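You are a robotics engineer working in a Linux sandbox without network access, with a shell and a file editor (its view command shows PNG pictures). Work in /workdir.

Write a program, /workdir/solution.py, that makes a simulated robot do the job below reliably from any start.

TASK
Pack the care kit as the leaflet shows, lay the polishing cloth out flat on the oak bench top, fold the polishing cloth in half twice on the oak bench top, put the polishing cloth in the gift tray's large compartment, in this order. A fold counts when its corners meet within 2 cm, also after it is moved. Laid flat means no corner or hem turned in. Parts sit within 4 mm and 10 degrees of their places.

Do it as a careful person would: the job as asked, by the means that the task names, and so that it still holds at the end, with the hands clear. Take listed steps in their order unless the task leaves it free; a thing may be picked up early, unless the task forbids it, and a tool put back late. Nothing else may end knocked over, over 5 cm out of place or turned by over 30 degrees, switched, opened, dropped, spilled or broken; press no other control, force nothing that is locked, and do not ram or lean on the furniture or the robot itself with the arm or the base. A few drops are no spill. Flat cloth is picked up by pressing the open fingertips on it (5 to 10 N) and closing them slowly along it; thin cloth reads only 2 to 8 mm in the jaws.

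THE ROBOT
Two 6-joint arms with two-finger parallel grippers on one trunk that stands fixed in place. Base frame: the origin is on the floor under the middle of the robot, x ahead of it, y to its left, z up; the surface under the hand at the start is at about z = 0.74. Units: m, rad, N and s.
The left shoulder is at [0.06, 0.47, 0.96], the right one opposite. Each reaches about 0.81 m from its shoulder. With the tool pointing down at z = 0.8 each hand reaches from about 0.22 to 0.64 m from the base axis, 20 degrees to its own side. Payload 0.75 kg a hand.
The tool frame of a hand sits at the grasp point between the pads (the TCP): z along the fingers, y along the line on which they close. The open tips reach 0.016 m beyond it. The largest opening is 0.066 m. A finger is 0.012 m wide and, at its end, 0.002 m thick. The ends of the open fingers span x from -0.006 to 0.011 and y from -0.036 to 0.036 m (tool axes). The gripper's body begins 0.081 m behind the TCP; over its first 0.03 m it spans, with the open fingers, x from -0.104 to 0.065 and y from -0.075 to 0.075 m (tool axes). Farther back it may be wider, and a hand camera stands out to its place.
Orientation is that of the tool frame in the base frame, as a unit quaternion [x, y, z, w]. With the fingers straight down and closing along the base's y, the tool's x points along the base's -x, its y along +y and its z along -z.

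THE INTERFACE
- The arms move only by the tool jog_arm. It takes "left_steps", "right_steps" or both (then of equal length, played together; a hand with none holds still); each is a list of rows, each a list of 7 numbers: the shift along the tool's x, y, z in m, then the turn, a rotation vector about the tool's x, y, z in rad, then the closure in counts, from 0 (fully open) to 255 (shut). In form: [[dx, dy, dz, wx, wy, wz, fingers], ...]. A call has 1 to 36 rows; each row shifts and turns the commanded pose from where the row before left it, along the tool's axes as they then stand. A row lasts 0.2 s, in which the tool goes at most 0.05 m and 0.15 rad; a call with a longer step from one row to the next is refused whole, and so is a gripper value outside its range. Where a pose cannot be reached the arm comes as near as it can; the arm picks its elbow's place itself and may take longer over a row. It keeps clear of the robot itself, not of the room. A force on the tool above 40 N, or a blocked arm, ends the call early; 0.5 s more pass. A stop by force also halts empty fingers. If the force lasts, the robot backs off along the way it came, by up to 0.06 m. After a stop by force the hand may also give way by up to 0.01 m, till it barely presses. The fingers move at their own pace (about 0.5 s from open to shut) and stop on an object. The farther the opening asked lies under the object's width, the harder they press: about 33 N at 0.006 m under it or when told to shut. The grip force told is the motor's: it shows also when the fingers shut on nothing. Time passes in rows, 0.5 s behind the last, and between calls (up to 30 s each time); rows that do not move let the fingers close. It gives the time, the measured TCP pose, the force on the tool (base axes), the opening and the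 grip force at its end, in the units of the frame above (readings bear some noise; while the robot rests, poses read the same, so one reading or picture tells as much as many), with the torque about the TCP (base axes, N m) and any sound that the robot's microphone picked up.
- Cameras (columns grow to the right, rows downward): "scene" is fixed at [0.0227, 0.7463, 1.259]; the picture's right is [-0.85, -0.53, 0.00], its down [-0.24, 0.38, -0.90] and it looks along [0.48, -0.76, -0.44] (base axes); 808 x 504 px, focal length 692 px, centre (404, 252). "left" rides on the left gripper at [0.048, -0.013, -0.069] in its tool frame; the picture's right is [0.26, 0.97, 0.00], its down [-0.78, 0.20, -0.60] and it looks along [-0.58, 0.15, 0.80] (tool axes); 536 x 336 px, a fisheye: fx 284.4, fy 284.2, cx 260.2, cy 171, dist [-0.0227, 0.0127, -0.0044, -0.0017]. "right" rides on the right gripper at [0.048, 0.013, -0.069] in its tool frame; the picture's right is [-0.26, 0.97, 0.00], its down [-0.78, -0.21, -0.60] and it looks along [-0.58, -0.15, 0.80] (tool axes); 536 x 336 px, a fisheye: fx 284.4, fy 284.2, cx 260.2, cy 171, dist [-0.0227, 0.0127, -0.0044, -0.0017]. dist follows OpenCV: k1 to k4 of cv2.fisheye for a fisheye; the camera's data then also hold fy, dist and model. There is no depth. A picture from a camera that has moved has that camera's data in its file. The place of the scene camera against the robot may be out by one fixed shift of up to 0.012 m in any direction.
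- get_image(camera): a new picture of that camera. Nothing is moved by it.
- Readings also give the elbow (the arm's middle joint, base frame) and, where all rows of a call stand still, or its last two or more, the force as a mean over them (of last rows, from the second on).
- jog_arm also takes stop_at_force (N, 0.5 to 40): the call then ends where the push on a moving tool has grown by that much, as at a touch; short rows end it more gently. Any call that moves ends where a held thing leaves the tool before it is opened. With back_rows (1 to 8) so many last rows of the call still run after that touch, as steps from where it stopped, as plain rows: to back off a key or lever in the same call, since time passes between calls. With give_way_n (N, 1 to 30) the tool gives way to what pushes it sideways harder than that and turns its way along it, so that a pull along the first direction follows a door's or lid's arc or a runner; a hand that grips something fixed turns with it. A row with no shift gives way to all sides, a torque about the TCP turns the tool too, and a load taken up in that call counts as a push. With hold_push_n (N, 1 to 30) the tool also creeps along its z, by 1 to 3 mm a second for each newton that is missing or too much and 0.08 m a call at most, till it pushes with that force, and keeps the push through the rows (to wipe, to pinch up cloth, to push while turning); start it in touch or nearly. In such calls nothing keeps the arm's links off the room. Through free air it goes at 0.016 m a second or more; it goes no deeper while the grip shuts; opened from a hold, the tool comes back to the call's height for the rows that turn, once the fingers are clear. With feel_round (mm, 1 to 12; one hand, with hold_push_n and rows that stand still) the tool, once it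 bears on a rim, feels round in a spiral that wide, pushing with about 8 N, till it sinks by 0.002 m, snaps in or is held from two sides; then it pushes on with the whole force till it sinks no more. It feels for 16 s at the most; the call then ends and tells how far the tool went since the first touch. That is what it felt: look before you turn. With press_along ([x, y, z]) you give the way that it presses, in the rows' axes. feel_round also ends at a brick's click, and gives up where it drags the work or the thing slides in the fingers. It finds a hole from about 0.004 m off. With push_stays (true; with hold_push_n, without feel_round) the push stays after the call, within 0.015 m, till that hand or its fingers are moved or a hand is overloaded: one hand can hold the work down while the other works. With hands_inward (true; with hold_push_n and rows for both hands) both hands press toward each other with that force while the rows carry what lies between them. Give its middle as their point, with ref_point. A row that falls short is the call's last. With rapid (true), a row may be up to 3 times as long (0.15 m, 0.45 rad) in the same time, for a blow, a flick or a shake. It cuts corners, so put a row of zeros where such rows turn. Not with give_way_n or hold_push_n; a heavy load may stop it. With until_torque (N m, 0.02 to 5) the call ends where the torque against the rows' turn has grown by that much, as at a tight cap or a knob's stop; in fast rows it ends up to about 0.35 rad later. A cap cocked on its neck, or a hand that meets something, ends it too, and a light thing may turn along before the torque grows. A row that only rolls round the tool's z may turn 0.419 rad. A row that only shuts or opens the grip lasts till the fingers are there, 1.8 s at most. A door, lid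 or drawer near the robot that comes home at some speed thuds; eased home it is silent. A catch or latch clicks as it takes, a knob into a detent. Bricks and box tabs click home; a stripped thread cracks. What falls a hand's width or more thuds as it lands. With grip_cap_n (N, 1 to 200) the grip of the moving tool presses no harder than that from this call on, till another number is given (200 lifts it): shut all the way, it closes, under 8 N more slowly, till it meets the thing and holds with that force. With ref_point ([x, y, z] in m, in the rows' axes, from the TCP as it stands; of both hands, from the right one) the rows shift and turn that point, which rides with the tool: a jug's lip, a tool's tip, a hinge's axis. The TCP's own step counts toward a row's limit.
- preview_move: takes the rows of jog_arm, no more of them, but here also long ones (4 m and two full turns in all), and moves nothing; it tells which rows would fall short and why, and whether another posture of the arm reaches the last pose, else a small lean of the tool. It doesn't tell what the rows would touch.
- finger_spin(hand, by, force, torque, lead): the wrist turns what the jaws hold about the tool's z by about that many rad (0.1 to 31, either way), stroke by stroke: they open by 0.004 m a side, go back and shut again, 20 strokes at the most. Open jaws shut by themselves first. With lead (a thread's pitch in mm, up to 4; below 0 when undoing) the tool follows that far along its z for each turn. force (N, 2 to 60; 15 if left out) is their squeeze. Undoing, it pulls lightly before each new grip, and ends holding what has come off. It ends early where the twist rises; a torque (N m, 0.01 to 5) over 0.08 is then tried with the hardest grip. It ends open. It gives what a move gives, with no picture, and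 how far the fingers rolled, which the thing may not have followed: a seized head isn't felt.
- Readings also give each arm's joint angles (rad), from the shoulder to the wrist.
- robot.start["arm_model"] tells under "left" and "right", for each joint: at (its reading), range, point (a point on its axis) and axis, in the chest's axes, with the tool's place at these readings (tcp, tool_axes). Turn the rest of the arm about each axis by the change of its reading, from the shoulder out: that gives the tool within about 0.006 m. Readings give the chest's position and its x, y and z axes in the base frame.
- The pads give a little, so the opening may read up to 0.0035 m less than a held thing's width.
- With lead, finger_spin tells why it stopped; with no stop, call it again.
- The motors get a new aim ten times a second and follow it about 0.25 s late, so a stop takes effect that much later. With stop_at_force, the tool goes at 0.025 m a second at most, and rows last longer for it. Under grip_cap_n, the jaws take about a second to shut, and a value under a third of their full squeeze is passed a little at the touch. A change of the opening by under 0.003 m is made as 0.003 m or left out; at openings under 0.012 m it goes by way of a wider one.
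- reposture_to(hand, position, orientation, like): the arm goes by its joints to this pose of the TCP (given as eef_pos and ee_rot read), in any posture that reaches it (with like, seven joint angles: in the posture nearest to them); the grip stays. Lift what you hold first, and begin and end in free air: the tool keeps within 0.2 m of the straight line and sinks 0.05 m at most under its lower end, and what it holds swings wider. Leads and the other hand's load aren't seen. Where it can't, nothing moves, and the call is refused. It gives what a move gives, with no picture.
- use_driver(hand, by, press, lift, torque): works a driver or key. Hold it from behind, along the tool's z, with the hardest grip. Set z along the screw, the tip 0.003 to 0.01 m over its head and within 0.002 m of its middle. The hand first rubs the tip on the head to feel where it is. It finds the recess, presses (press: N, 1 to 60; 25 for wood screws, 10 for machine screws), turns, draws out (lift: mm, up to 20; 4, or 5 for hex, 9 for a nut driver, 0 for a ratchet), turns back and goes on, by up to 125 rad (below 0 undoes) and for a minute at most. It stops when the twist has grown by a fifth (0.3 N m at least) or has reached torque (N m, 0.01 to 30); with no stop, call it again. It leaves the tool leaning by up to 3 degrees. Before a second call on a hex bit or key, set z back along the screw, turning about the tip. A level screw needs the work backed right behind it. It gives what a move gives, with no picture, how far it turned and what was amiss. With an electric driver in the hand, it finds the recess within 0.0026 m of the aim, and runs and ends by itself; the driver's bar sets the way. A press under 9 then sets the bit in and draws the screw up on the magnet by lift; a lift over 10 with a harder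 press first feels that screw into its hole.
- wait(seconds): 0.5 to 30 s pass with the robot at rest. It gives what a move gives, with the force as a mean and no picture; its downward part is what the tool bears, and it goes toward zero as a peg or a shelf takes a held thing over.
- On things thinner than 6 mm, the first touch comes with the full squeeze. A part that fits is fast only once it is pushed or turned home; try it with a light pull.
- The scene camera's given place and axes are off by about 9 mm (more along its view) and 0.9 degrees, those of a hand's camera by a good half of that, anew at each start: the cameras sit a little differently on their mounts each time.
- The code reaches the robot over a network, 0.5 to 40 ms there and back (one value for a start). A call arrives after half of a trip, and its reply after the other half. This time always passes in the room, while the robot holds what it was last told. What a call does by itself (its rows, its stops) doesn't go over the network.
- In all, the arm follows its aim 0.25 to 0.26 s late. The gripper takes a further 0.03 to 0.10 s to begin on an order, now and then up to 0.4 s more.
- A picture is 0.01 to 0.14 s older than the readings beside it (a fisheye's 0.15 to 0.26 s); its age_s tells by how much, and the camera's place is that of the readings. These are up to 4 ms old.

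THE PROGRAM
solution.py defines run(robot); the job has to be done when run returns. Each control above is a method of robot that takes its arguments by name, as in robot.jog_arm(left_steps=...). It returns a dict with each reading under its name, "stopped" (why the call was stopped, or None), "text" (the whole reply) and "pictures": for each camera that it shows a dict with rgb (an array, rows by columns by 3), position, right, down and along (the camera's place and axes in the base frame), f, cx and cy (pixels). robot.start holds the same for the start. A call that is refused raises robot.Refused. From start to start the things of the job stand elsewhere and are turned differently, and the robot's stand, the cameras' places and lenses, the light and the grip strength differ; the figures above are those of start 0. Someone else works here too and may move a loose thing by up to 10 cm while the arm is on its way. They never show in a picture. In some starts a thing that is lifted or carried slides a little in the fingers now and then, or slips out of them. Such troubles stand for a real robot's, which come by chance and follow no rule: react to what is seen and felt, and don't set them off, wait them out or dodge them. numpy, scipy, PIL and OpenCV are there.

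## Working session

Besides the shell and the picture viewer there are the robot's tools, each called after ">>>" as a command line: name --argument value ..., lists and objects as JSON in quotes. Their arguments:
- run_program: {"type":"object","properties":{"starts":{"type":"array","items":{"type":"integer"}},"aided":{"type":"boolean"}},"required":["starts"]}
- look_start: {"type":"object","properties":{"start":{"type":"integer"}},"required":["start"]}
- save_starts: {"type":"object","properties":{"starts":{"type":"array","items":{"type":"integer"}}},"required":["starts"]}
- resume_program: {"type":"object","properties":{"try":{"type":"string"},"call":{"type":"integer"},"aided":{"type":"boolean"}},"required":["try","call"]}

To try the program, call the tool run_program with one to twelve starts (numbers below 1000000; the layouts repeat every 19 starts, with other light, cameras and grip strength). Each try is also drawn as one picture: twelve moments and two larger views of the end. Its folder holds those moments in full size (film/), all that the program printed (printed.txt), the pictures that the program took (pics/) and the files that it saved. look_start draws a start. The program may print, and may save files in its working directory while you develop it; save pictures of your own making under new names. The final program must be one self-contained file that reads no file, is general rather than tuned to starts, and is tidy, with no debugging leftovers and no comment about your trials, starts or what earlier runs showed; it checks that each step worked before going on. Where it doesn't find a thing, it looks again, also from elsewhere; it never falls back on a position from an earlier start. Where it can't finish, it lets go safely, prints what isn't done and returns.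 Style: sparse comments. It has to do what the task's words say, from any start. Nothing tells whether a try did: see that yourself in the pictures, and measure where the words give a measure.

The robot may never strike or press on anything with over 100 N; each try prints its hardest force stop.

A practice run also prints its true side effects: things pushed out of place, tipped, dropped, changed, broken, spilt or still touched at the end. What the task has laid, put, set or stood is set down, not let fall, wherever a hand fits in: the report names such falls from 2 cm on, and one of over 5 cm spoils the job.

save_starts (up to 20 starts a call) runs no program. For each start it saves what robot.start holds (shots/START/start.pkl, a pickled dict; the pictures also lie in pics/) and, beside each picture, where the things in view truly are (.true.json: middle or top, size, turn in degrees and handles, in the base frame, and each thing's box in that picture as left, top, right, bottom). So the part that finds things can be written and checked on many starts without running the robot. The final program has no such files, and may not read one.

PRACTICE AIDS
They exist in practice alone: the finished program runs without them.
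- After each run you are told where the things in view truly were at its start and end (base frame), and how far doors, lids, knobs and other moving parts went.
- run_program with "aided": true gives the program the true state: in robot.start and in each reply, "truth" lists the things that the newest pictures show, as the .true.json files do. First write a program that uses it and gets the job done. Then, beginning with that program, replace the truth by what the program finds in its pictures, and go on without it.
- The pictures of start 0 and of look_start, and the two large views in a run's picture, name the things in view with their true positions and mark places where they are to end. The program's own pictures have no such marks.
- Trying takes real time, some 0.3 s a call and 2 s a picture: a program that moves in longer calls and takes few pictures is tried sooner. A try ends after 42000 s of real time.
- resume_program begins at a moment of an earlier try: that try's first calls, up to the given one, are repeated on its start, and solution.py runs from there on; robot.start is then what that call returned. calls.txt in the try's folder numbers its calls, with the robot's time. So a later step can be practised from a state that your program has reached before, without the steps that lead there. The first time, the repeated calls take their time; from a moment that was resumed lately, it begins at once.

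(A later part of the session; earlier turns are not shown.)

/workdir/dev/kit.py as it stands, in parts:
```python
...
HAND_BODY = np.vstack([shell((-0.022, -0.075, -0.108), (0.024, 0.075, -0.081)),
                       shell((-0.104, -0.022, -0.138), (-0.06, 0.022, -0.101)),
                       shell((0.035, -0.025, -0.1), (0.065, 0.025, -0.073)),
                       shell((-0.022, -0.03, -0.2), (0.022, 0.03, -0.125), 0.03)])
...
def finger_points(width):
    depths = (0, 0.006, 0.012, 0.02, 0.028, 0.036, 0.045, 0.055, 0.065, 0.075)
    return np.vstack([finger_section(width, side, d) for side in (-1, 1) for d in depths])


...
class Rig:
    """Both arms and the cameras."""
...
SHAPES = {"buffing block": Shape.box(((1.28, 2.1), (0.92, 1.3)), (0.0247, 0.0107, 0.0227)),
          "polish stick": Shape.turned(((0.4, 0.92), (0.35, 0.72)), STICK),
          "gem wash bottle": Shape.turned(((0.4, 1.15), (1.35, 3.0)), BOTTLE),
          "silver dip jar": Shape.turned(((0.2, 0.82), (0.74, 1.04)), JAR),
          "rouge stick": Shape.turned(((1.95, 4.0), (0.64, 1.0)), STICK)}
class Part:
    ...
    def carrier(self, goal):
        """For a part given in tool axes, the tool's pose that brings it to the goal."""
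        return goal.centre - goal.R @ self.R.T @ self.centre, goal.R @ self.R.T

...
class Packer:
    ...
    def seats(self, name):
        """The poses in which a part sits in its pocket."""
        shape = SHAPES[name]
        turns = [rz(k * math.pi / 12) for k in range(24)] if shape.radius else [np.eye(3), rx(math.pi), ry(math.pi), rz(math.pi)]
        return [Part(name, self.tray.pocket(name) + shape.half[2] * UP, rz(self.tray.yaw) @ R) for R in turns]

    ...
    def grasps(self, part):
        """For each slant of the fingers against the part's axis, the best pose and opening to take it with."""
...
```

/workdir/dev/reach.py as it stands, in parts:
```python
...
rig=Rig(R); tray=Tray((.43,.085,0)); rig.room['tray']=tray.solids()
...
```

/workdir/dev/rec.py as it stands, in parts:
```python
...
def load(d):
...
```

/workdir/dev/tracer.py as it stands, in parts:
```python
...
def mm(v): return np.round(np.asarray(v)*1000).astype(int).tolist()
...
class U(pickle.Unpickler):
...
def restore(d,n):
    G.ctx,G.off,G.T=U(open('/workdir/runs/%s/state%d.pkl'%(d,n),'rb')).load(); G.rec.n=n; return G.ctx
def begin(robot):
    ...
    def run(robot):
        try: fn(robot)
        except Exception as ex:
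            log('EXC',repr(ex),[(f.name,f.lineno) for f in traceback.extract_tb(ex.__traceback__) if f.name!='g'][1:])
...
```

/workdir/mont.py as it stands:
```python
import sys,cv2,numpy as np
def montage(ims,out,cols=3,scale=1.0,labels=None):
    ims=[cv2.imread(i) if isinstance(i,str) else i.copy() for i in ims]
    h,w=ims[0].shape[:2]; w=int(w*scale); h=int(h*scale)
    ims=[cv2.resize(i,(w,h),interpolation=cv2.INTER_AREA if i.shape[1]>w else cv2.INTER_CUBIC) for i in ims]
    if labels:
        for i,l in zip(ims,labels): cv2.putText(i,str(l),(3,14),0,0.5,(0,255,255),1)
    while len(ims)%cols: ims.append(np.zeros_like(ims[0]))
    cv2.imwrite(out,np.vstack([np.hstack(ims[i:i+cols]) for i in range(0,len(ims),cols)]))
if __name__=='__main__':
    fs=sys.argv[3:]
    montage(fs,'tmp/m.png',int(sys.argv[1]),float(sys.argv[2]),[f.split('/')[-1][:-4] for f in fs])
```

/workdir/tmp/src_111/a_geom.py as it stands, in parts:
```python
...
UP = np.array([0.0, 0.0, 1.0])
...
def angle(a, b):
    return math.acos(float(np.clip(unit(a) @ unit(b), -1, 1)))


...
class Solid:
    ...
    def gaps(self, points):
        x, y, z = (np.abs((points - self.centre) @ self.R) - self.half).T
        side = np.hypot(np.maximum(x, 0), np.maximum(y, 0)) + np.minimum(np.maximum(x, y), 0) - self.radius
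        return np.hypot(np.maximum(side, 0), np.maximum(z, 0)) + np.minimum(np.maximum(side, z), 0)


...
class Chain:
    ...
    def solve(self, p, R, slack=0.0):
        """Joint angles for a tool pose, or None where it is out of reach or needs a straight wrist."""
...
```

```bash
cd /workdir/dev; grep -h -E " (size|CHECK) " ../runs/112_*/log.txt | cut -c1-100; sed -n '/ IN /,$p' ../runs/112_start102/log.txt | cut -c1-150 | head -30; sed -n '/ IN /,$p' ../runs/112_start101/log.txt | cut -c1-150 | head -8; cat sees.py ev.py off.py
```

```text
 505  821   CHECK [141, 289] 0.47 
 320  560   size [144, 284] 0.48 
 361  636   size [138, 147] 0.24 
 390  687   size [149, 156] 0.26 gap -5
 494  857   size [143, 283] 0.48 
 535  934   size [136, 143] 0.22 
 564  987   size [141, 148] 0.23 gap 13
 574 1006   size [142, 148] 0.24 gap 13
 678 1137   size [146, 284] 0.49 
 719 1214   size [138, 150] 0.24 
 748 1267   size [147, 163] 0.26 gap -5
 387  658   size [150, 280] 0.48 
 428  736   size [144, 147] 0.25 
 457  789   size [147, 159] 0.26 gap -2
 632 1002   size [148, 282] 0.49 
 673 1078   size [142, 158] 0.26 
 702 1130   size [146, 159] 0.27 gap -4
 564  987   IN [[1, 3, 1], [-11, 1, 4], [-9, -3, 10]] 12 15
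 564  987   size [141, 148] 0.23 gap 13
 566  992      near right tray 3
 567  996      near right tray 3
 568  997   pat@564   w18.0/5.6 [[332,31,6],[322,27,15],[320,31,9],[332,34,7]] 0.24
 574 1006   see@568  share 0.24 c[398, 86] short 112  w18.0/66.0 [[332,31,6],[322,27,15],[320,31,9],[332,34,7]] 0.24
 574 1006   IN [[0, 3, 1], [-12, 0, 3], [-10, -4, 9]] 12 15
 574 1006   size [142, 148] 0.24 gap 13
 574 1006  finish@296   w18.0/66.0 [[332,31,6],[322,27,15],[320,31,9],[332,34,7]] 0.24
 574 1006  recover@574   w18.0/66.0 [[332,31,6],[322,27,15],[320,31,9],[332,34,7]] 0.24
 579 1019   see_basket@575  [722, -475] -0 w18.0/66.0 [[332,31,6],[322,27,15],[320,31,9],[332,34,7]] 0.24
 589 1038   see_basket@585  [687, -312] -13 w18.0/65.8 [[332,31,6],[322,27,15],[320,31,9],[332,34,7]] 0.24
 589 1038  move_basket@575   w18.0/65.8 [[332,31,6],[322,27,15],[320,31,9],[332,34,7]] 0.24
 589 1038  recover@589   w18.0/65.8 [[332,31,6],[322,27,15],[320,31,9],[332,34,7]] 0.24
 594 1047     kit buf [0, -1, 1] 1.00 gem [0, 0, 2] 0.75 pol [-1, 1, 1] 0.54 rou [0, 0, 1] 0.57 sil [2, 0, 1] 0.61
 594 1047  pack@590   w66.0/65.8 T[520, 176, 37] t0
 594 1047  recover@594   w66.0/65.8 [[332,31,6],[322,27,15],[320,31,9],[332,34,7]] 0.24
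 595 1050  END
 390  687   IN [[5, 4, 6], [0, 9, 15], [0, 7, 17]] 9 18
 390  687   size [149, 156] 0.26 gap -5
 394  692    take_fold@394 RAISED Trouble('a pose is out of reach')
 394  692   stow@390 RAISED Trouble('a pose is out of reach')
 394  692   recover@394   w17.7/66.1 [[295,14,7],[295,21,24],[295,23,22],[300,18,13]] 0.26
 400  703   see@394  share 0.25 c[353, 94] short 104  w17.7/66.1 [[295,14,7],[295,21,24],[295,23,22],[300,18,13]] 0.26
 404  708    take_fold@404 RAISED Trouble('a pose is out of reach')
 404  708   stow@400 RAISED Trouble('a pose is out of reach')
"""sees.py cols run:first:count ... : plan views of the cloth at each see"""
from off import *
import re,tracer
ims=[];lab=[]; cols=int(sys.argv[1]); W=1500
for spec in sys.argv[2:]:
  pat,a,n=spec.split(':'); a=list(map(int,a.split(','))); n=int(n)
  for d in sorted(glob.glob('/workdir/runs/'+pat.replace('_','_start'))):
    L,arms,V=replay(d)
    ctx=tracer.U(open(sorted(glob.glob(d+'/state*.pkl'),key=len)[-1],'rb')).load(); off=ctx[1]; f=ctx[0]['f']
    for x in f.rig.arms: arms[x.side].errors=x.errors
    plan=Plan(f.spot(-.04,.42)[:2],f.spot(.4,-.02)[:2],.44*cols/W)
    M=[m for m in (re.match(r'\s*(\d+)\s+\d+\s+see@(\d+)',l) for l in open(d+'/log.txt')) if m]
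    for m in [m for x in a for m in [m for m in M if int(m.group(2))>=x][:n]]:
            vs=[v for v in V if int(m.group(2))<v.n<=int(m.group(1))]; im=np.zeros(plan.shape+(3,))
            if not vs: continue
            for v in vs+[vs[min(1,len(vs)-1)]]:
                v.update(); c,s=plan.lay(v,.742); im[s]=c[s]
            im=(255*(im.clip(0,230)/230)**.8)[...,::-1].astype(np.uint8).copy()
            for t in v.truth or []:
                if t['name']=='polishing cloth':
                    for i,p in enumerate(t['own_corners']): cv2.circle(im,tuple(plan.cells(v.on_plane(v.pixels(p+off),.742)).astype(int).tolist()),3,[(0,0,255),(0,255,0),(255,255,0),(0,255,255)][i],1)
            for x,y,s in re.findall(r'\((\d+),(-?\d+) a\S+ s(\S+)\)',m.string):
                if float(s)>.3: cv2.drawMarker(im,tuple(plan.cells(np.array([int(x),int(y)])/1000).astype(int).tolist()),(0,0,0),cv2.MARKER_CROSS,5)
            ims.append(np.ascontiguousarray(im.transpose(1,0,2)[::-1,::-1])); lab.append(d.split('start')[1]+':'+m.group(2))
montage(ims,'/workdir/tmp/m.png',cols,1,lab)
"""ev.py cols scale RUN starts(a,b) 'pattern:offs[:which]' ... : pictures relative to the last picture before a log line"""
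from off import *
import re
ims=[];lab=[]
for k in sys.argv[4].split(','):
    d='/workdir/runs/%s_start%s'%(sys.argv[3],k); P=[(n,r['pictures']) for n,name,kw,r,tag in load(d) if name=='get_image']
    for spec in sys.argv[5:]:
        pat,offs,*w=spec.split(':'); N=[int(l.split()[0]) for l in open(d+'/log.txt') if re.search(pat,l)]
        if not N: continue
        i=max(i for i,(n,_) in enumerate(P) if n<=N[int(w[0]) if w else -1])
        for o in map(int,offs.split(',')):
            n,ps=P[min(i+o,len(P)-1)]
            for c,p in ps.items():
                im=p['rgb'][...,::-1]; im=cv2.resize(im[60:250,430:733],(536,336)) if c=='scene' else im
                ims.append((255*(im/255)**.75).astype(np.uint8)); lab.append('%s:%d'%(k,n))
montage(ims,'/workdir/tmp/m.png',int(sys.argv[1]),float(sys.argv[2]),lab)
import re,sys,pickle,time,glob,json; sys.path[:0]=['/workdir/dev','/workdir']
from kit import *
from rec import load
from mont import montage
np.set_printoptions(precision=4,suppress=True,linewidth=200)
def replay(d):
    L=load(d); st=L[0][3]
    if 'arm_model' not in st or len(st['pictures'])<3: st=pickle.load(open('/workdir/shots/%d/start.pkl'%int(re.search(r'start(\d+)',d).group(1)),'rb'))
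    arms={s:Arm(st,s) for s in('left','right')}; V=[]
    for n,name,kw,r,tag in L:
        if 'left_eef_pos' in r:
            for a in arms.values(): a.read(r)
        if name=='get_image' and kw['camera']!='scene':
            a=arms[kw['camera']]; v=View(r['pictures'][a.side],a.lens,a); v.n=n; v.truth=r.get('truth'); v.tag=tag; V.append(v)
    return L,arms,V
def bgr(v): return v.rgb[...,::-1].clip(0,255).astype(np.uint8).copy()
```

```bash
cd /workdir; cat src/h_parts.py
```

```text
class Shape:
    """A part's form, as samples of the edges between its facets; z runs from its foot to its top.

    A sample holds its place, the edge's direction, the way out of its facet, and the normals of that
    facet and of the next; `painted` tells which of the two have the part's own hue.
    """

    def __init__(self, hue, samples, half, profile=np.zeros((1, 3))):
        self.hue, self.half, self.profile, self.radius = np.array(hue), np.array(half), profile, profile[:, 0].max()
        self.samples = np.array([s[:5] for s in samples], float).transpose(1, 0, 2)
        self.painted = np.array([s[5:] for s in samples], bool).T

    @classmethod
    def turned(cls, hue, profile):
        """A round part from rows of height, radius (both in mm) and whether the band below has the hue."""
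        points = np.array([(0, 0, 0)] + [(r, 0, z) for z, r, _ in profile]) / 1000
        points[:, 2] -= points[-1, 2] / 2
        runs, painted, y = unit(np.diff(points, axis=0)), [row[2] for row in profile], heading(math.pi / 2)
        normals, samples, step = np.cross(y, runs), [], math.pi / 18
        for i, (run, normal) in enumerate(zip(runs, normals)):
            places = np.linspace(points[i], points[i + 1], int((points[i + 1] - points[i])[2] / 0.0025) + 1)[1:-1]
            for s in (-1, 1):
                samples += [(p, run, s * y, rz(-s * step / 2) @ normal, rz(s * step / 2) @ normal, painted[i], painted[i])
                            for p in places]
                if 0 <= i + s < len(runs):
                    samples.append((points[i + (s > 0)], y, s * run, normal, normals[i + s], painted[i], painted[i + s]))
        samples = [(*np.array(s[:5]) @ rz(k * step).T, *s[5:]) for k in range(36) for s in samples]
        return cls(hue, samples, (0, 0, points[-1, 2]), points)

    @classmethod
    def box(cls, hue, half):
        samples = []
        for a, b in itertools.permutations(np.vstack([np.eye(3), -np.eye(3)]), 2):
            run = np.cross(a, b)
            shares = np.linspace(-1, 1, int(abs(run @ half) / 0.0012))[1:-1]
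            samples += [((a + b + t * run) * half, run, b, a, b, 1, 1) for t in shares]
        return cls(hue, samples, half)

    def has_hue(self, c):
        ratios = (c[..., ::2] + 4) / np.maximum(c[..., 1:2] + 4, 1)
        return ((ratios > self.hue[:, 0]) & (ratios < self.hue[:, 1])).all(-1) & (c.max(-1) > 24)

    def hides(self, points, eye):
        """Which points of the surface lie behind a wider band."""
        x, y, z = (points + unit(eye - points) * np.array([0.003, 0.007, 0.012, 0.018, 0.026])[:, None, None]).T
        return (np.hypot(x, y) < np.interp(z, self.profile[1:-1, 2], self.profile[1:-1, 0], 0, 0) - 0.0005).any(1)

    def attitudes(self):
        """Orientations spread over all that look different."""
        if self.radius:
            return [rz(yaw) @ ry(tilt) for tilt in np.linspace(0, math.pi, 9)
                    for yaw in np.linspace(0, 2 * math.pi, int(16 * math.sin(tilt)) + 1, endpoint=False)]
        return [rz(yaw) @ turn(tilt) @ rest for yaw in np.arange(8) * math.pi / 8 for tilt in (-0.8, 0, 0.8)
                for turn, rest in ((rx, np.eye(3)), (ry, rx(math.pi / 2)), (ry, ry(math.pi / 2)))]


STICK = [(0, 9.2, 1), (0.9, 10, 1), (20, 10, 1), (50.2, 10, 0), (63.1, 10, 1), (64, 9, 1), (64, 0, 1)]
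BOTTLE = [(0, 13.7, 1), (1.5, 14.8, 1), (16, 15, 1), (49.5, 15, 0), (55, 14.3, 1), (61.6, 10, 1), (76, 10, 0), (76, 0, 0)]
JAR = [(0, 21.3, 0), (4.8, 21.9, 0), (32.9, 21.9, 1), (48, 21.8, 0), (48, 0, 0)]
SHAPES = {"buffing block": Shape.box(((1.28, 2.1), (0.92, 1.3)), (0.0247, 0.0107, 0.0227)),
          "polish stick": Shape.turned(((0.4, 0.92), (0.35, 0.72)), STICK),
          "gem wash bottle": Shape.turned(((0.4, 1.15), (1.35, 3.0)), BOTTLE),
          "silver dip jar": Shape.turned(((0.2, 0.82), (0.74, 1.04)), JAR),
          "rouge stick": Shape.turned(((1.95, 4.0), (0.64, 1.0)), STICK)}


class Part:
    """One of the kit's parts at a pose."""

    def __init__(self, name, centre, R):
        self.name, self.shape, self.centre, self.R = name, SHAPES[name], np.array(centre, float), R

    def moved(self, motion):
        return Part(self.name, self.centre + motion[:3], rot(motion[3:]) @ self.R)

    def seen_from(self, pose):
        return Part(self.name, (self.centre - pose[0]) @ pose[1], pose[1].T @ self.R)

    def carried_by(self, pose):
        return Part(self.name, pose[0] + pose[1] @ self.centre, pose[1] @ self.R)

    def carrier(self, goal):
        """For a part given in tool axes, the tool's pose that brings it to the goal."""
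        return goal.centre - goal.R @ self.R.T @ self.centre, goal.R @ self.R.T

    def solid(self):
        return Solid(self.centre, self.R, self.shape.half, self.shape.radius)

    def surface(self):
        return self.centre + self.shape.samples[0, ::7] @ self.R.T

    def edges(self, view):
        """Places, pixels and normals of the outline and the colour borders; which have the hue inside."""
        (point, run, out, normal, other), (painted, next_painted) = self.shape.samples, self.shape.painted
        eye = (view.c - self.centre) @ self.R
        rim = ((eye - point) * other).sum(1) < 0
        k = np.flatnonzero((((eye - point) * normal).sum(1) > 0) & (rim | painted & ~next_painted))
        if self.shape.radius:
            k = k[~self.shape.hides(point[k], eye)]
        points, out = self.centre + point[k] @ self.R.T, np.where(rim[k, None], normal[k] + other[k], out[k])
        return points, *view.normals(points, run[k] @ self.R.T, out @ self.R.T), painted[k]

    def match(self, view, reach):
        """Model points with the pixels and normals of the edges found for them."""
        (points, uv, n, painted), hue = self.edges(view), self.shape.has_hue

        def accept(a, b, rise):
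            return np.where(painted[:, None], hue(a) & (rise > 7), is_pale(a) & (rise > 12) & (reach < 7)) & ~hue(b)
        good, uv = view.find_edges(uv, n, reach, lambda d: np.linalg.norm(d - d.mean(-1, keepdims=True) / 2, axis=-1), accept)
        return points[good], uv[good], n[good]

    def fitted(self, views, reaches=(10, 5, 3), spread=(0.01,) * 3 + (0.3,) * 3):
        part = self
        for reach in reaches:
            part = part.moved(fit_motion(views, [part.match(v, reach) for v in views], part.centre, spread, reach / 5))
        return part

    def support(self, views, screens=()):
        """The share of the part's edges that the views bear out, and how many were in sight."""
        found = expected = 0
        for view in views:
            points, uv, n = self.match(view, 3)
            found += (view.sees(points, screens) & (np.abs(((view.pixels(points) - uv) * n).sum(1)) < 1.5)).sum()
            expected += view.sees(self.edges(view)[0], screens).sum()
        return found / max(expected, 1), expected

    @staticmethod
    def sightings(name, views, decoys):
        """The places where most views agree on the part's hue, away from other things that have it."""
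        def patches(view):
            count, labels, stats, middles = cv2.connectedComponentsWithStats(
                morph(SHAPES[name].has_hue(view.rgb) & (view.clear > 0), cv2.MORPH_CLOSE, 2).astype(np.uint8))
            ranges = np.linalg.norm(view.on_plane(middles, BENCH_Z + 0.05) - view.c, axis=1)
            small = stats[:, 2:4].max(1) * ranges / view.lens.f[0] < 0.11
            return view.clear * (1 + (small[labels] & (labels > 0))).astype(np.uint8)
        plan = Plan((0.15, -0.6), (0.85, 0.75), 0.005)
        points = np.array([np.dstack([plan.xy, np.full(plan.shape, BENCH_Z + h)]) for h in np.arange(0.01, 0.075, 0.01)])
        votes = np.array([sample(patches(v), v.pixels(points), cv2.INTER_NEAREST) for v in views])
        score = ndimage.uniform_filter((votes == 2).sum(0) / ((votes > 0).sum(0) + 2), (1, 3, 3))
        points, score = points[score > 0.2], score[score > 0.2]
        for solid in decoys:
            score[solid.gaps(points) < 0.025] = 0
        for _ in range(4):
            if score.any():
                yield points[score.argmax()]
                score[np.linalg.norm(points - points[score.argmax()], axis=1) < 0.06] = 0

    @classmethod
    def find(cls, name, views, near, screens=(), known=None):
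        """The pose near a place that best explains the views, or None."""
        blobs = {}
        for view in sorted(views, key=lambda v: norm(v.c - near)):
            around = view.lens.grid @ (unit(near - view.c) @ view.R) > math.cos(0.065 / norm(near - view.c))
            mask = morph(SHAPES[name].has_hue(view.rgb) & around & (view.clear > 0), cv2.MORPH_OPEN, 1)
            if mask.sum() > 40 and view.sees(near + 0.02 * np.vstack([np.eye(3), -np.eye(3)])).all() and len(blobs) < 6:
                x, y, w, h = cv2.boundingRect(mask.astype(np.uint8))
                off = cv2.distanceTransform((~morph(mask, cv2.MORPH_GRADIENT, 1)).astype(np.uint8), cv2.DIST_L2, 3)
                blobs[view] = view.rays([x + w / 2, y + h / 2]), np.minimum(off, 8)
        if len(blobs) < 2:
            return None

        def placed(R):
            part, across = cls(name, near, R), [np.eye(3) - np.outer(ray, ray) for ray, _ in blobs.values()]
            for _ in range(2):
                outlines = [uv[painted] for _, uv, _, painted in map(part.edges, blobs)]
                shifts = [(ray - v.rays((uv.min(0) + uv.max(0)) / 2)) * norm(part.centre - v.c) if len(uv) else 0 * ray
                          for (v, (ray, _)), uv in zip(blobs.items(), outlines)]
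                part.centre += np.linalg.lstsq(np.vstack(across), np.concatenate(shifts), rcond=0.05)[0]
            misses = [sample(blobs[v][1], uv[painted]) for v in blobs for _, uv, _, painted in [part.edges(v)]]
            return np.concatenate(misses + [[8.0]]).mean(), part
        guesses = [p for _, p in sorted(map(placed, SHAPES[name].attitudes()), key=lambda guess: guess[0])[:6]]
        guesses.append(known or cls(name, near, np.eye(3)))
        part = max((p.fitted(blobs, (10, 8, 5, 3)) for p in guesses), key=lambda p: p.support(blobs, screens)[0])
        twin = cls(name, part.centre, part.R @ ry(math.pi if part.shape.radius else math.pi / 2)).fitted(blobs)
        part = max(part, twin, key=lambda p: p.support(blobs, screens)[0])
        return part if part.support(blobs, screens)[0] > 0.4 else None
```

```bash
cd /workdir/dev; python3 ev.py 3 1 112 101,104,105 ' IN :-2,-1,0:0'
```

```text
(no output)
```

View /workdir/tmp/m.png

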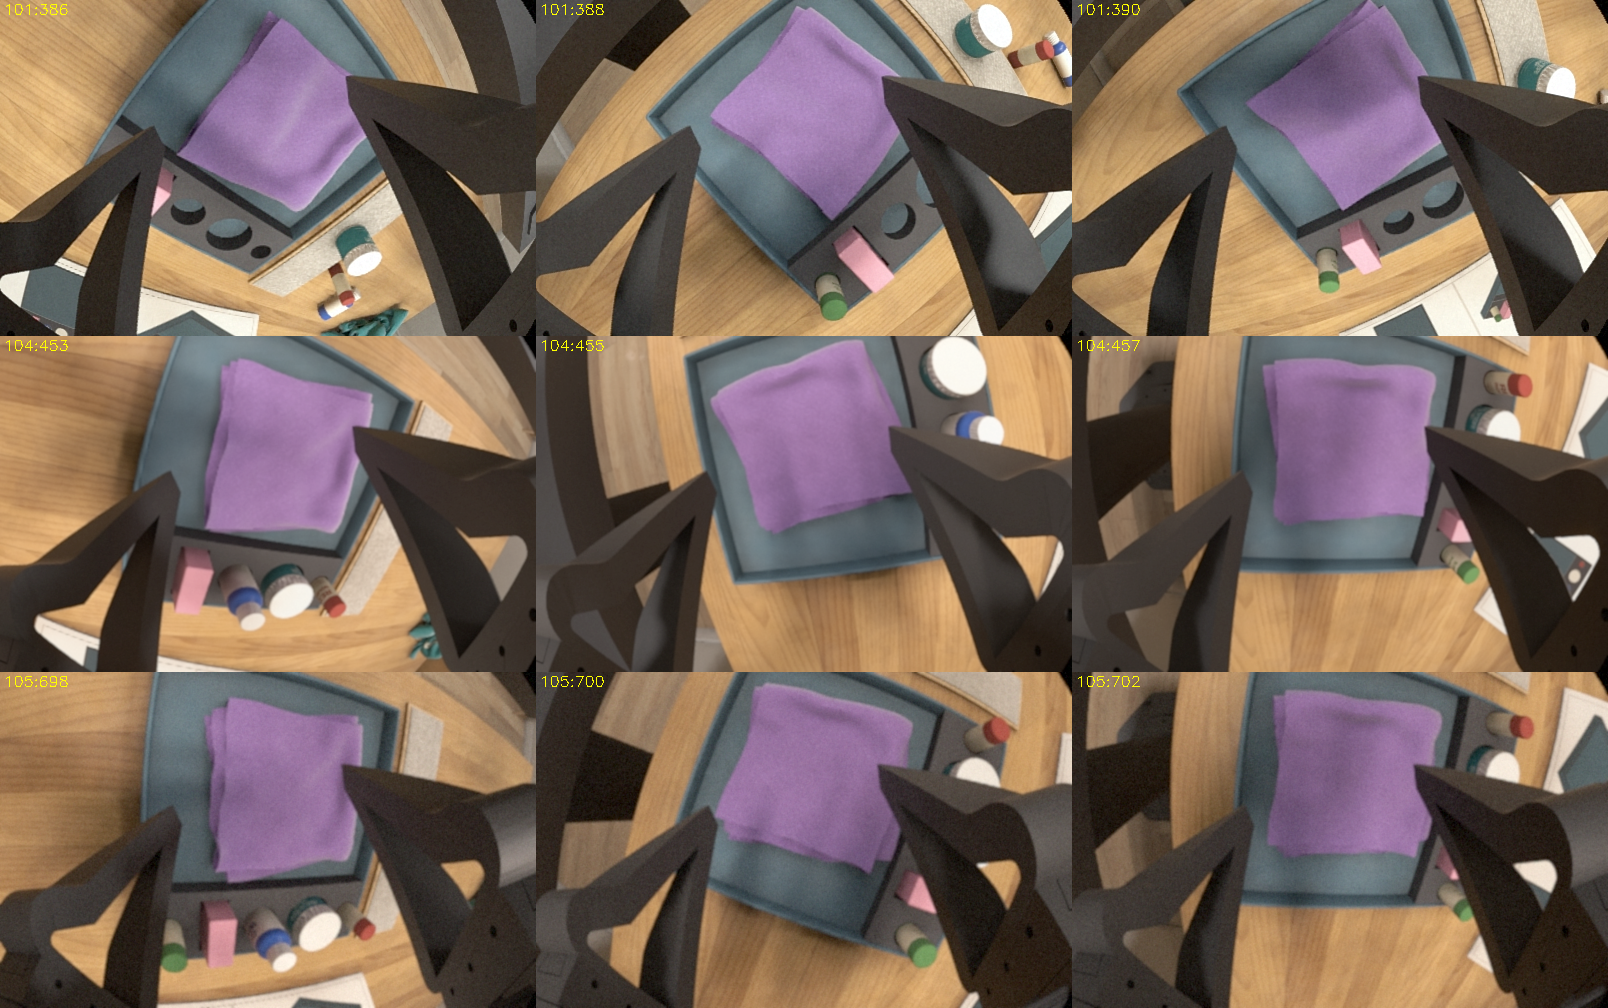

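```bash
cd /workdir/dev; awk '$1>=105 && $1<=146' ../runs/112_start101/log.txt | cut -c1-140 | head -16; echo; awk '$1>=172 && $1<=232' ../runs/112_start103/log.txt | cut -c1-140 | grep -v release; echo; awk '$1>=235 && $1<=296' ../runs/112_start102/log.txt | cut -c1-140 | grep -v "release\|miss"; cat p6.py par.sh stub.py
```

```text
 108  164        miss [ 0.8 -3.7 12.1] rot [-3.3 -0.4  0. ] dheld [-0.8 -1.4 -0.5] 3.5 dtray [-0.8  0.9 -3.3]
 108  164     enters@92  True w18.6/66.1 T[468, -3, 47] t0
 111  170     release@109   w31.6/66.1 T[469, -4, 37] t0
 111  170    insert@88   w31.6/66.1 T[469, -4, 37] t0
 113  170      kit pol [1, -2, 0] 0.37
 113  170   advance@73 polish stick  w31.6/66.1 T[469, -4, 37] t0
 120  181    locate@114 gem wash bottle [580, 238, 18] t88.8 w66.1/66.1 T[581, 236, 17] t87
 120  181      plan kind 2 lean 6 slant 95 held [-7, 0, 6]
 128  192    take@120   w29.3/66.1 T[580, 231, 40] t90
 132  202     release@130   w41.2/66.1 T[476, 427, 15] t90
 132  202    set_down@128   w41.2/66.1 T[476, 427, 15] t90
 132  202   advance@113 gem wash bottle  w41.2/66.1 T[476, 427, 15] t90
 138  213    locate@132 gem wash bottle [474, 429, 16] t89.8 w66.1/66.1 T[476, 427, 15] t90
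 138  213      plan kind 2 lean 38 slant 52 held [-11, 0, -6]
 146  225    take@138   w28.4/66.1 T[475, 428, 44] t90
 146  225    set_down@146 RAISED Trouble('the gem wash bottle cannot be set down')

 173  255    insert@151   w54.7/65.9 T[517, 129, 29] t0
 175  255      kit sil [0, -1, 1] 0.53
 175  255   advance@135 silver dip jar  w54.7/65.9 T[517, 129, 29] t0
 182  273    locate@176 rouge stick [641, 205, 14] t90.3 w65.8/65.9 T[637, 207, 10] t90
 182  273      plan kind 2 lean 39 slant 129 held [3, 0, 11]
 190  288    take@182   w18.7/65.9 T[636, 206, 36] t90
 194  298    set_down@190   w31.2/65.9 T[476, 429, 10] t90
 194  298   advance@175 rouge stick  w31.2/65.9 T[476, 429, 10] t90
 200  306    locate@194 rouge stick [480, 428, 12] t90.3 w65.9/65.9 T[476, 429, 10] t90
 200  306      plan kind 2 lean 4 slant 86 held [-6, 0, 10]
 208  317    take@200   w18.7/65.9 T[474, 430, 40] t90
 211  321        near left rouge stick 2
 212  324    set_down@208   w31.0/65.9 T[469, 427, 10] t90
 212  324   advance@194 rouge stick  w31.0/65.9 T[469, 427, 10] t90
 218  331    locate@212 rouge stick [473, 426, 11] t90.3 w65.9/65.9 T[469, 427, 10] t90
 218  331      plan kind 2 lean 4 slant 86 held [-6, 0, 10]
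 226  342    take@218   w18.7/65.9 T[469, 429, 40] t90
 230  349    set_down@226   w30.6/65.9 T[473, 430, 10] t90
 230  349   advance@212 rouge stick  w30.6/65.9 T[473, 430, 10] t90

 235  353   KIT buf [0, -1, 1] 0.93 gem [0, 0, 1] 0.79 pol [-1, 1, 2] 0.54 rou [-1, -1, 2] 0.31 sil [1, 0, 5] 0.43
 241  361    locate@235 silver dip jar [522, 129, 31] t0.3 w65.8/66.0 T[519, 129, 29] t0
 241  361   advance@235 silver dip jar  w65.8/66.0 T[519, 129, 29] t0
 247  369    locate@241 rouge stick [522, 174, 39] t175.3 w65.8/66.0 T[518, 175, 37] t0
 247  369      plan kind 2 lean 55 slant 129 held [4, 0, 11]
 255  388    take@247   w18.6/66.0 T[518, 176, 63] t1
 259  401    set_down@255   w31.0/66.0 T[477, 427, 10] t90
 259  401   advance@241 rouge stick  w31.0/66.0 T[477, 427, 10] t90
 266  415    locate@260 rouge stick [479, 427, 11] t89.9 w66.0/66.0 T[477, 427, 10] t90
 266  415      plan kind 0 lean 30 slant 60 held [-10, 0, 20]
 274  426    take@266   w18.4/66.0 T[476, 426, 40] t90
 285  443     enters@278  True w18.4/66.0 T[518, 176, 48] t1
 288  449    insert@274   w31.2/66.0 T[519, 175, 37] t0
 290  449      kit rou [0, -1, 0] 0.36
 290  449   advance@259 rouge stick  w31.2/66.0 T[519, 175, 37] t0
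 295  460     kit buf [0, -1, 1] 1.00 gem [0, 0, 2] 0.76 pol [-1, 1, 1] 0.54 rou [0, 0, 1] 0.57 sil [1, -1, 1] 0.62
 295  460  pack@40   w66.0/66.0 T[519, 175, 37] t0
from stub import *
def setup(k):
    rig,tray,bench,basket=make(k); P=pickle.load(open('/workdir/tmp/parts%d.pkl'%k,'rb'))
    pk=Packer(rig,tray,bench,rig.left)
    for n in SHAPES: pk.note(n,Part(n,*(P[n,1] or P[n,0])))
    for a in rig.arms: rig.park(a)
    return rig,pk
if __name__=='__main__':
  for k in map(int,sys.argv[1:]):
    rig,pk=setup(k); arm=pk.arm; s='%2d'%k; t0=time.process_time()
    for n in SHAPES:
        s+=' |'+n[:3]
        try:
          for it in range(3):
            part=pk.parts[n]; ((p,R),op,held),kind=pk.plan(part)
            goals=pk.destinations(part)[kind]; c,goal=pk.placing(held,op-.006,goals); p2,R2=held.carrier(goal)
            s+=' k%d s%d g%d/%d'%(kind,math.degrees(math.atan2(-held.R[0,2],-held.R[2,2])) if part.shape.radius else math.degrees(math.atan(held.R[0,2]/held.R[2,2])),1000*rig.hand_gap((p,R),op,(n,),('bench','board')),1000*rig.hand_gap((p2,R2),op-.006,(n,),('bench','board')))
            rig.go(arm,arm.solve(p-.05*R[:,2],R),op); rig.move({arm:[(p,R),(p+.03*UP,R)]}); pk.note(n,None); arm.load=held.surface()
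            rig.go(arm,arm.solve(p2+.04*UP,R2))
            if kind==0:
                rig.go(pk.watcher,viewpoint(rig,pk.watcher,at(goal.centre,Tray.TOP+.015),.25,.75,.85,.75,(-.6,0,.8)),OPEN,alone=False); d=at(goal.centre,Tray.TOP+.015)-pk.watcher.camera(pk.watcher.q)[0]
                if abs(bearing(d)-.75)>.1: s+=' W%.2f'%bearing(d)
            rig.move({arm:[(p2,R2),(p2-.05*R2[:,2],R2)]}); arm.load=np.zeros((0,3)); pk.note(n,goal)
            if kind==0: rig.park(pk.watcher); break
        except Trouble as e: s+=' '+str(e)
    print(s,'%.0fs'%(time.process_time()-t0),flush=True)
cd /workdir/dev; export OMP_NUM_THREADS=1 OPENBLAS_NUM_THREADS=1; (python3 $1 0 1 2 3 4 5 6 7 8 9 > ../tmp/a.txt 2>&1 &  python3 $1 10 11 12 13 14 15 16 17 18 > ../tmp/b.txt 2>&1; wait); cat ../tmp/a.txt ../tmp/b.txt
"""kinematic stand-in: make(k) -> rig,tray,bench,basket ; moves are perfect, problems are printed"""
from off import *
def mm(v): return np.round(np.asarray(v)*1000).astype(int).tolist()
def play(s,rows,trust=0,**o):
    for a in rows: a.q=a.goal.copy(); a.width=a.opening or .003
    s.rows=getattr(s,'rows',0)+len(next(iter(rows.values())))
Rig.play=play
_f=Rig.follow
def follow(s,tracks,*a,**k):
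    n=len(next(iter(tracks.values())))
    T={x:np.array([x.goal]+list(tracks.get(x,[x.goal]*n))) for x in s.arms}
    if n==1: T={x:np.linspace(t[0],t[1],10) for x,t in T.items()}
    g=min(s.apart(s.left,p,q) for p,q in list(zip(T[s.left],T[s.right]))[::2]); s.worst['apart']=min(s.worst.get('apart',1),g)
    for arm in tracks:
        pts=np.vstack([p+np.vstack([finger_points(round(arm.width,3)),HAND_BODY])@R.T for p,R in map(arm.pose,T[arm][::2])])
        for nm,so in s.room.items():
            if nm!='bench' and so: s.worst[nm]=min(s.worst.get(nm,1),min(x.gaps(pts).min() for x in so))
        s.worst['pitch']=min(s.worst.get('pitch',9),np.abs(T[arm][:,4]).min()/10)
    return _f(s,tracks,*a,**k)
Rig.follow=follow
_t=Arm.track
def track(s,poses,q=None,pieces=12):
    r=_t(s,poses,q,pieces)
    if r is None:
        i=next(i for i in range(len(poses)) if _t(s,poses[:i+1],q,pieces) is None); pre=_t(s,poses[:i],q,pieces)
        Arm.why=(s.side,i,mm(poses[i][0]),'from',(pre[-1] if pre else s.goal).round(2),'to',s.solve(*poses[i]))
    return r
Arm.track=track
def report(rig,lim=.006):
    w={k:round(v*1000) for k,v in rig.worst.items() if v<lim}; rig.worst={}; return w
def make(k):
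    class R:
        Refused=KeyError
        start=pickle.load(open('/workdir/shots/%d/start.pkl'%k,'rb'))
    rig=Rig(R); rig.worst={}
    E,pl,T=pickle.load(open('/workdir/tmp/cal%d.pkl'%k,'rb')); bench,basket=pickle.load(open('/workdir/tmp/bench%d.pkl'%k,'rb'))
    for a in rig.arms: a.errors=E[a.side]
    tray=Tray(pl); rig.room.update(bench.solids,tray=tray.solids(),basket=basket.solids()); rig.T=T
    return rig,tray,bench,basket
def packed(rig,tray): rig.room['parts']=[Solid(tray.pocket(n)+UP*h/2,np.eye(3),(0,0,h/2),rad) for n,rad,h in zip(Tray.POCKETS,(.01,.022,.015,.025,.01),(.064,.048,.076,.046,.064))]
def put(arm,pose,opening=0.):
    arm.q=arm.solve(*pose); arm.rest(); arm.opening=opening; arm.width=opening or .003
```

```bash
cd /workdir/dev; cat > p8.py <<'EOF'
"""p8.py run_start state : the planner on a saved state"""
from stub import *
import tracer
def state(run,n):
    c=tracer.U(open('/workdir/runs/%s/state%d.pkl'%(run.replace('_','_start'),n),'rb')).load(); pk=c[0]['job'].packer; pk.rig.worst={}; Rig.follow=follow; return pk,c
if __name__=='__main__':
    pk,c=state(sys.argv[1],int(sys.argv[2])); name=[n for n in SHAPES if n.startswith(sys.argv[3])][0]; part=pk.parts[name]; rig=pk.rig
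    for n,so in rig.room.items(): print(n,[(mm(s.centre),mm(s.half)) for s in so[:2]] if n not in('walls','trunk','bench') else '')
    print(mm(part.centre),part.R[:,2].round(2))
    for cost,pose,op,held in sorted(pk.grasps(part),key=lambda g:angle(g[3].R[:,2],-UP)):
        out=[]
        for goal in pk.seats(name):
            p,R=held.carrier(goal); poses=[(p,R),(p+.04*UP,R),(p-.05*R[:,2],R)]; J=[pk.arm.solve(*x,.012) for x in poses]
            why='R' if any(q is None for q in J) else 'P' if any(q[4]<.2 for q in J) else 'F' if any(abs(q[3])>1.5 for q in J) else 'J' if any(np.abs(q-J[0]).max()>1 for q in J) else ''
            g={n:min(s.gaps(x[0]+np.vstack([finger_points(round(op-.006,3)),HAND_BODY])@R.T).min() for s in so for x in poses) for n,so in rig.room.items() if so and n!=name}; n=min(g,key=g.get)
            out.append(why or '%s%d'%(n[:2],g[n]*1000))
        print('%.1f slant %d'%(cost,math.degrees(math.atan2(-held.R[0,2],-held.R[2,2]))),mm(held.centre),' '.join(out))
EOF
grep -n "class Solid" -A8 ../src/a_geom.py | head -12; python3 p8.py 112_103 212 rou;  python3 p8.py 112_101 132 gem
```

```text
87:class Solid:
88-    """A box, rounded about its z axis by a radius; with no width of its own it is a cylinder."""
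89-
90-    def __init__(self, centre, R, half, radius=0.0):
91-        self.centre, self.R, self.half, self.radius = np.array(centre, float), R, np.array(half, float), radius
92-
93-    def gaps(self, points):
94-        x, y, z = (np.abs((points - self.centre) @ self.R) - self.half).T
95-        side = np.hypot(np.maximum(x, 0), np.maximum(y, 0)) + np.minimum(np.maximum(x, y), 0) - self.radius
bench 
trunk 
tray [([524, 83, 740], [36, 110, 26]), ([433, 84, 740], [127, 110, 5])]
walls 
leaflet [([800, 37, 872], [3, 213, 164]), ([859, 47, 740], [50, 213, 132])]
board [([460, 270, 744], [150, 38, 4])]
clutter [([638, 654, 740], [120, 118, 80])]
basket [([720, -440, 770], [4, 101, 30]), ([609, -364, 770], [4, 96, 30])]
buffing block [([523, 35, 769], [25, 11, 23])]
polish stick [([523, -6, 778], [0, 0, 32])]
gem wash bottle [([523, 76, 784], [0, 0, 38])]
silver dip jar [([523, 127, 770], [0, 0, 24])]
rouge stick [([475, 426, 751], [0, 0, 32])]
[475, 426, 751] [-0.99  0.1   0.01]
1.6 slant -77 [-5, 0, 14] R R R R R R F F F F R F F F F R R R R R R R R R
1.3 slant -85 [-6, 0, 10] R R R R R R F F F F R F F F R R R R R R R R R R
1.4 slant -94 [-6, 0, 8] R R R R R R R F F F R F F F R R R R R R R R R R
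1.7 slant -103 [-5, 0, 10] R R R R R R R R R R R R R R R R R R R R R R R R
1.8 slant -111 [2, 0, 12] R R R R R R R R R R R R R R R R R R R R R R R R
1.9 slant -120 [3, 0, 11] R R R R R R R R R R R R R R R R R R R R R R R R
1.9 slant -128 [3, 0, 11] R R R R R R R R R R R R R R R R R R R R R R R R
bench 
trunk 
tray [([468, 88, 740], [36, 110, 26]), ([378, 87, 740], [127, 110, 5])]
walls 
leaflet [([744, 138, 872], [3, 213, 164]), ([802, 151, 740], [50, 213, 132])]
board [([388, 270, 744], [150, 38, 4])]
clutter [([572, 653, 740], [126, 119, 80])]
basket [([616, -371, 770], [4, 101, 30]), ([520, -277, 770], [4, 96, 30])]
buffing block [([468, 35, 769], [25, 11, 23])]
polish stick [([470, -4, 778], [0, 0, 32])]
gem wash bottle [([478, 430, 756], [0, 0, 38])]
silver dip jar [([395, 270, 773], [0, 0, 24])]
rouge stick [([452, 321, 771], [0, 0, 32])]
[478, 430, 756] [-0.76 -0.64 -0.  ]
0.6 slant 51 [-5, 0, -2] tr-3 bu-7 bu-10 R R R R R R R R R R R R R tr-3 tr-3 tr-3 F F R F F
1.0 slant -51 [6, 0, 3] R R R R tr3 tr3 tr3 F F R F F bu1 bu-4 bu-9 R R R R R R R R R
0.8 slant 60 [0, 0, 3] F bu-7 bu-10 R R R R R R R R R R R R R tr0 tr0 F F F R F F
1.2 slant -60 [7, 0, 3] R R R R be0 bo-2 F F F R F F F bu-4 bu-9 R R R R R R R R R
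0.9 slant 68 [-6, 0, 1] F bu-7 R R R R R R R R R R R R R R R tr-21 F F F R F F
1.2 slant -68 [13, 0, 1] R R R R R be-28 F F F R F F F be-28 R R R R R R R R R R
1.0 slant 77 [-7, 0, 3] F F R R R R R R R R R R R R R R R F F F R R R F
1.2 slant -77 [14, 0, 3] R R R R R F F F F R F F F F R R R R R R R R R R
1.0 slant 85 [-7, 0, 4] F R R R R R R R R R R R R R R R R R F F R R R F
1.1 slant -85 [14, 0, 4] R R R R R R F F F R F F F R R R R R R R R R R R
1.1 slant 94 [-7, 0, 6] R R R R R R R R R R R R R R R R R R R F R R R F
1.2 slant -94 [14, 0, 6] R R R R R R R F F R F F R R R R R R R R R R R R
1.2 slant 103 [-7, 0, 7] R R R R R R R R R R R R R R R R R R R R R R R R
1.4 slant -103 [14, 0, 7] R R R R R R R R R R R R R R R R R R R R R R R R
1.5 slant 111 [0, 0, 6] R R R R R R R R R R R R R R R R R R R R R R R R
2.4 slant 120 [7, 0, 10] R R R R R R R R R R R R R R R R R R R R R R R R
```

```bash
cd /workdir/dev; grep -n "def finger_section" -B3 -A10 kit.py; grep -n "^class Chain" -A62 kit.py | cut -d- -f2- | tail -60; sh par.sh p6.py
```

```text
206-    return (b > 1.15 * r + 3) & (b > 1.0 * g) & (b < 1.4 * g) & (g > 1.1 * r) & (r > 0.42 * b)
207-
208-
209:def finger_section(width, side, depth):
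210-    """The corners of a finger's cross-section at a depth from its tip, in tool axes."""
211-    near, far = 0.0084 + 0.208 * depth, -0.0013 - 0.345 * depth
212-    inner, outer = width / 2 - 0.0004 + 0.095 * depth, width / 2 + 0.0013 + 0.4 * depth
213-    return np.array([[x, side * y, TIP - depth] for x in (near, far) for y in (inner, outer)])
214-
215-
216-def finger_edges(width):
217-    """Points, directions and outward normals along the fingers' outline as their camera sees it."""
218-    rows = []
219-    for side in (-1, 1):
    USED = [0, 1, 3, 4, 5, 6]

    def __init__(self, model, chest):
        pts = np.array(model["point"])
        s = math.copysign(1.0, model["axis"][0][2])
        self.sign = np.array([s, 1, 1, s, 1, s])
        self.limits = np.array(model["range"])[self.USED]
        self.shoulder = pts[1] + chest
        self.upper, self.fore = norm(pts[3] - pts[1]), norm(pts[5] - pts[3])
        self.span = self.upper + self.fore - 0.003
        self.hand = norm(np.array(model["tcp"]) - pts[5])
        self.crook = angle(pts[3] - pts[1], UP) - model["at"][1]

    def joints(self, reading):
        return np.array(reading)[self.USED] * self.sign

    def links(self, q):
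        """Points on the joints' axes, the axes, and the tool's pose."""
        waist = rz(q[0])
        elbow = self.shoulder + self.upper * (waist @ ry(q[1] + self.crook))[:, 2]
        fore = waist @ ry(q[1] + q[2] - math.pi / 2) @ rx(q[3])
        wrist = elbow + self.fore * fore[:, 0]
        R = fore @ ry(q[4]) @ rx(q[5]) @ self.TOOL
        points = np.array([self.shoulder, self.shoulder, elbow, wrist, wrist, wrist])
        axes = np.array([UP, waist[:, 1], waist[:, 1], fore[:, 0], fore[:, 1], R[:, 2]])
        return points, axes, wrist + self.hand * R[:, 2], R

    def pose(self, q):
        return self.links(q)[2:]

    def jacobian(self, q):
        points, axes, p, _ = self.links(q)
        return np.vstack([np.cross(axes, p - points).T, axes.T])

    def solve(self, p, R, slack=0.0):
        """Joint angles for a tool pose, or None where it is out of reach or needs a straight wrist."""
        w = p - self.hand * R[:, 2] - self.shoulder
        d, a, b = norm(w), self.upper, self.fore
        if not 0.12 < d < self.span - slack:
            return None
        q0 = bearing(w)
        first = math.atan2(math.hypot(w[0], w[1]), w[2]) - math.acos((a * a + d * d - b * b) / (2 * a * d))
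        second = first + math.pi - math.acos((a * a + b * b - d * d) / (2 * a * b))
        q1 = first - self.crook
        M = (rz(q0) @ ry(second - math.pi / 2)).T @ R @ self.TOOL.T
        pitch = math.acos(max(-1.0, min(1.0, M[0, 0])))
        q = np.array([q0, q1, second - q1, math.atan2(M[1, 0], -M[2, 0]), pitch, math.atan2(M[0, 1], M[0, 2])])
        margin = 0.02 + 5 * slack
        inside = np.all(q > self.limits[:, 0] + margin) and np.all(q < self.limits[:, 1] - margin)
        return q if inside and pitch > 0.1 else None


class Lens:
    """Maps between pixels and directions in a camera's axes."""

    def __init__(self, picture):
        self.f = np.array([picture["f"], picture.get("fy", picture["f"])], float)
        self.centre = np.array([picture["cx"], picture["cy"]], float)
        self.dist = np.array(picture["dist"], float) if picture.get("model") == "fisheye" else None
        self.shape = np.shape(picture["rgb"])[:2]
 0 |buf k0 s25 g25/4 |pol k0 s34 g16/7 |gem k2 s111 g9/40 k0 s51 g23/3 |sil k0 s8 g29/7 |rou k0 s8 g58/6 11s
 1 |buf k0 s34 g12/10 |pol k0 s34 g15/7 |gem k0 s17 g12/7 |sil k0 s17 g29/7 |rou k0 s8 g58/6 9s
 2 |buf k0 s51 g22/6 |pol k0 s51 g32/9 |gem k0 s17 g22/7 |sil k0 s8 g21/7 |rou k0 s8 g57/6 8s
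 3 |buf k0 s42 g5/3 |pol k0 s34 g13/13 |gem k0 s17 g24/7 |sil k0 s8 g67/7 |rou k0 s8 g61/6 8s
 4 |buf k0 s25 g11/4 |pol k0 s-42 g20/10 |gem k2 s103 g40/56 k0 s51 g28/3 |sil k0 s8 g41/7 |rou k0 s8 g77/6 9s
 5 |buf k0 s25 g11/4 |pol k0 s51 g31/9 |gem k0 s17 g81/7 |sil k0 s8 g42/7 |rou k0 s8 g44/6 8s
 6 |buf k0 s17 g48/4 |pol k0 s17 g11/14 |gem k2 s94 g31/29 k0 s51 g28/10 |sil k0 s8 g19/7 |rou k0 s8 g102/6 10s
 7 |buf k0 s34 g15/5 |pol k0 s34 g13/13 |gem k0 s17 g33/7 |sil k0 s8 g41/7 |rou k0 s8 g21/6 8s
 8 |buf k0 s51 g26/6 a pose is out of reach |pol k0 s34 g13/15 |gem k0 s17 g17/9 |sil k0 s8 g47/7 |rou k2 s137 g14/18 k0 s51 g28/16 8s
 9 |buf k1 s51 g20/13 k0 s25 g44/4 |pol k0 s-51 g37/6 |gem k0 s17 g24/7 |sil k0 s17 g33/7 |rou k0 s8 g83/6 9s
10 |buf k0 s-34 g17/5 |pol k0 s34 g13/11 |gem k2 s103 g44/54 k0 s51 g25/3 |sil k0 s8 g21/7 |rou k0 s51 g30/16 8s
11 |buf k0 s25 g42/4 |pol k0 s34 g10/13 |gem k0 s17 g18/7 |sil k0 s8 g11/7 |rou k0 s8 g87/6 11s
12 |buf k0 s34 g13/5 |pol k0 s34 g23/7 |gem k2 s111 g38/42 k0 s51 g21/3 |sil k0 s8 g29/7 |rou k0 s0 g10/7 9s
13 |buf k0 s-34 g12/5 |pol k0 s51 g16/9 |gem k0 s17 g49/7 |sil k0 s8 g17/7 |rou k0 s51 g31/16 7s
14 |buf k0 s17 g28/4 |pol k0 s17 g49/11 |gem k2 s94 g21/44 k0 s51 g14/3 |sil k0 s8 g14/7 |rou k0 s8 g21/6 10s
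15 |buf k1 s60 g8/23 k0 s-51 g16/6 a pose is out of reach |pol k0 s34 g14/15 |gem k0 s17 g64/9 |sil k0 s17 g46/7 |rou k0 s8 g44/6 11s
16 |buf k0 s42 g35/5 |pol k0 s-42 g21/7 |gem k0 s17 g51/7 |sil k0 s8 g56/7 |rou k0 s51 g29/16 6s
17 |buf k0 s34 g10/5 |pol k0 s34 g10/11 |gem k0 s17 g34/7 |sil k0 s8 g45/7 |rou k0 s8 g47/6 10s
18 |buf k1 s34 g11/42 k0 s25 g65/4 |pol k0 s34 g32/7 |gem k0 s17 g23/7 |sil k0 s8 g27/7 |rou k0 s51 g29/16 10s
```

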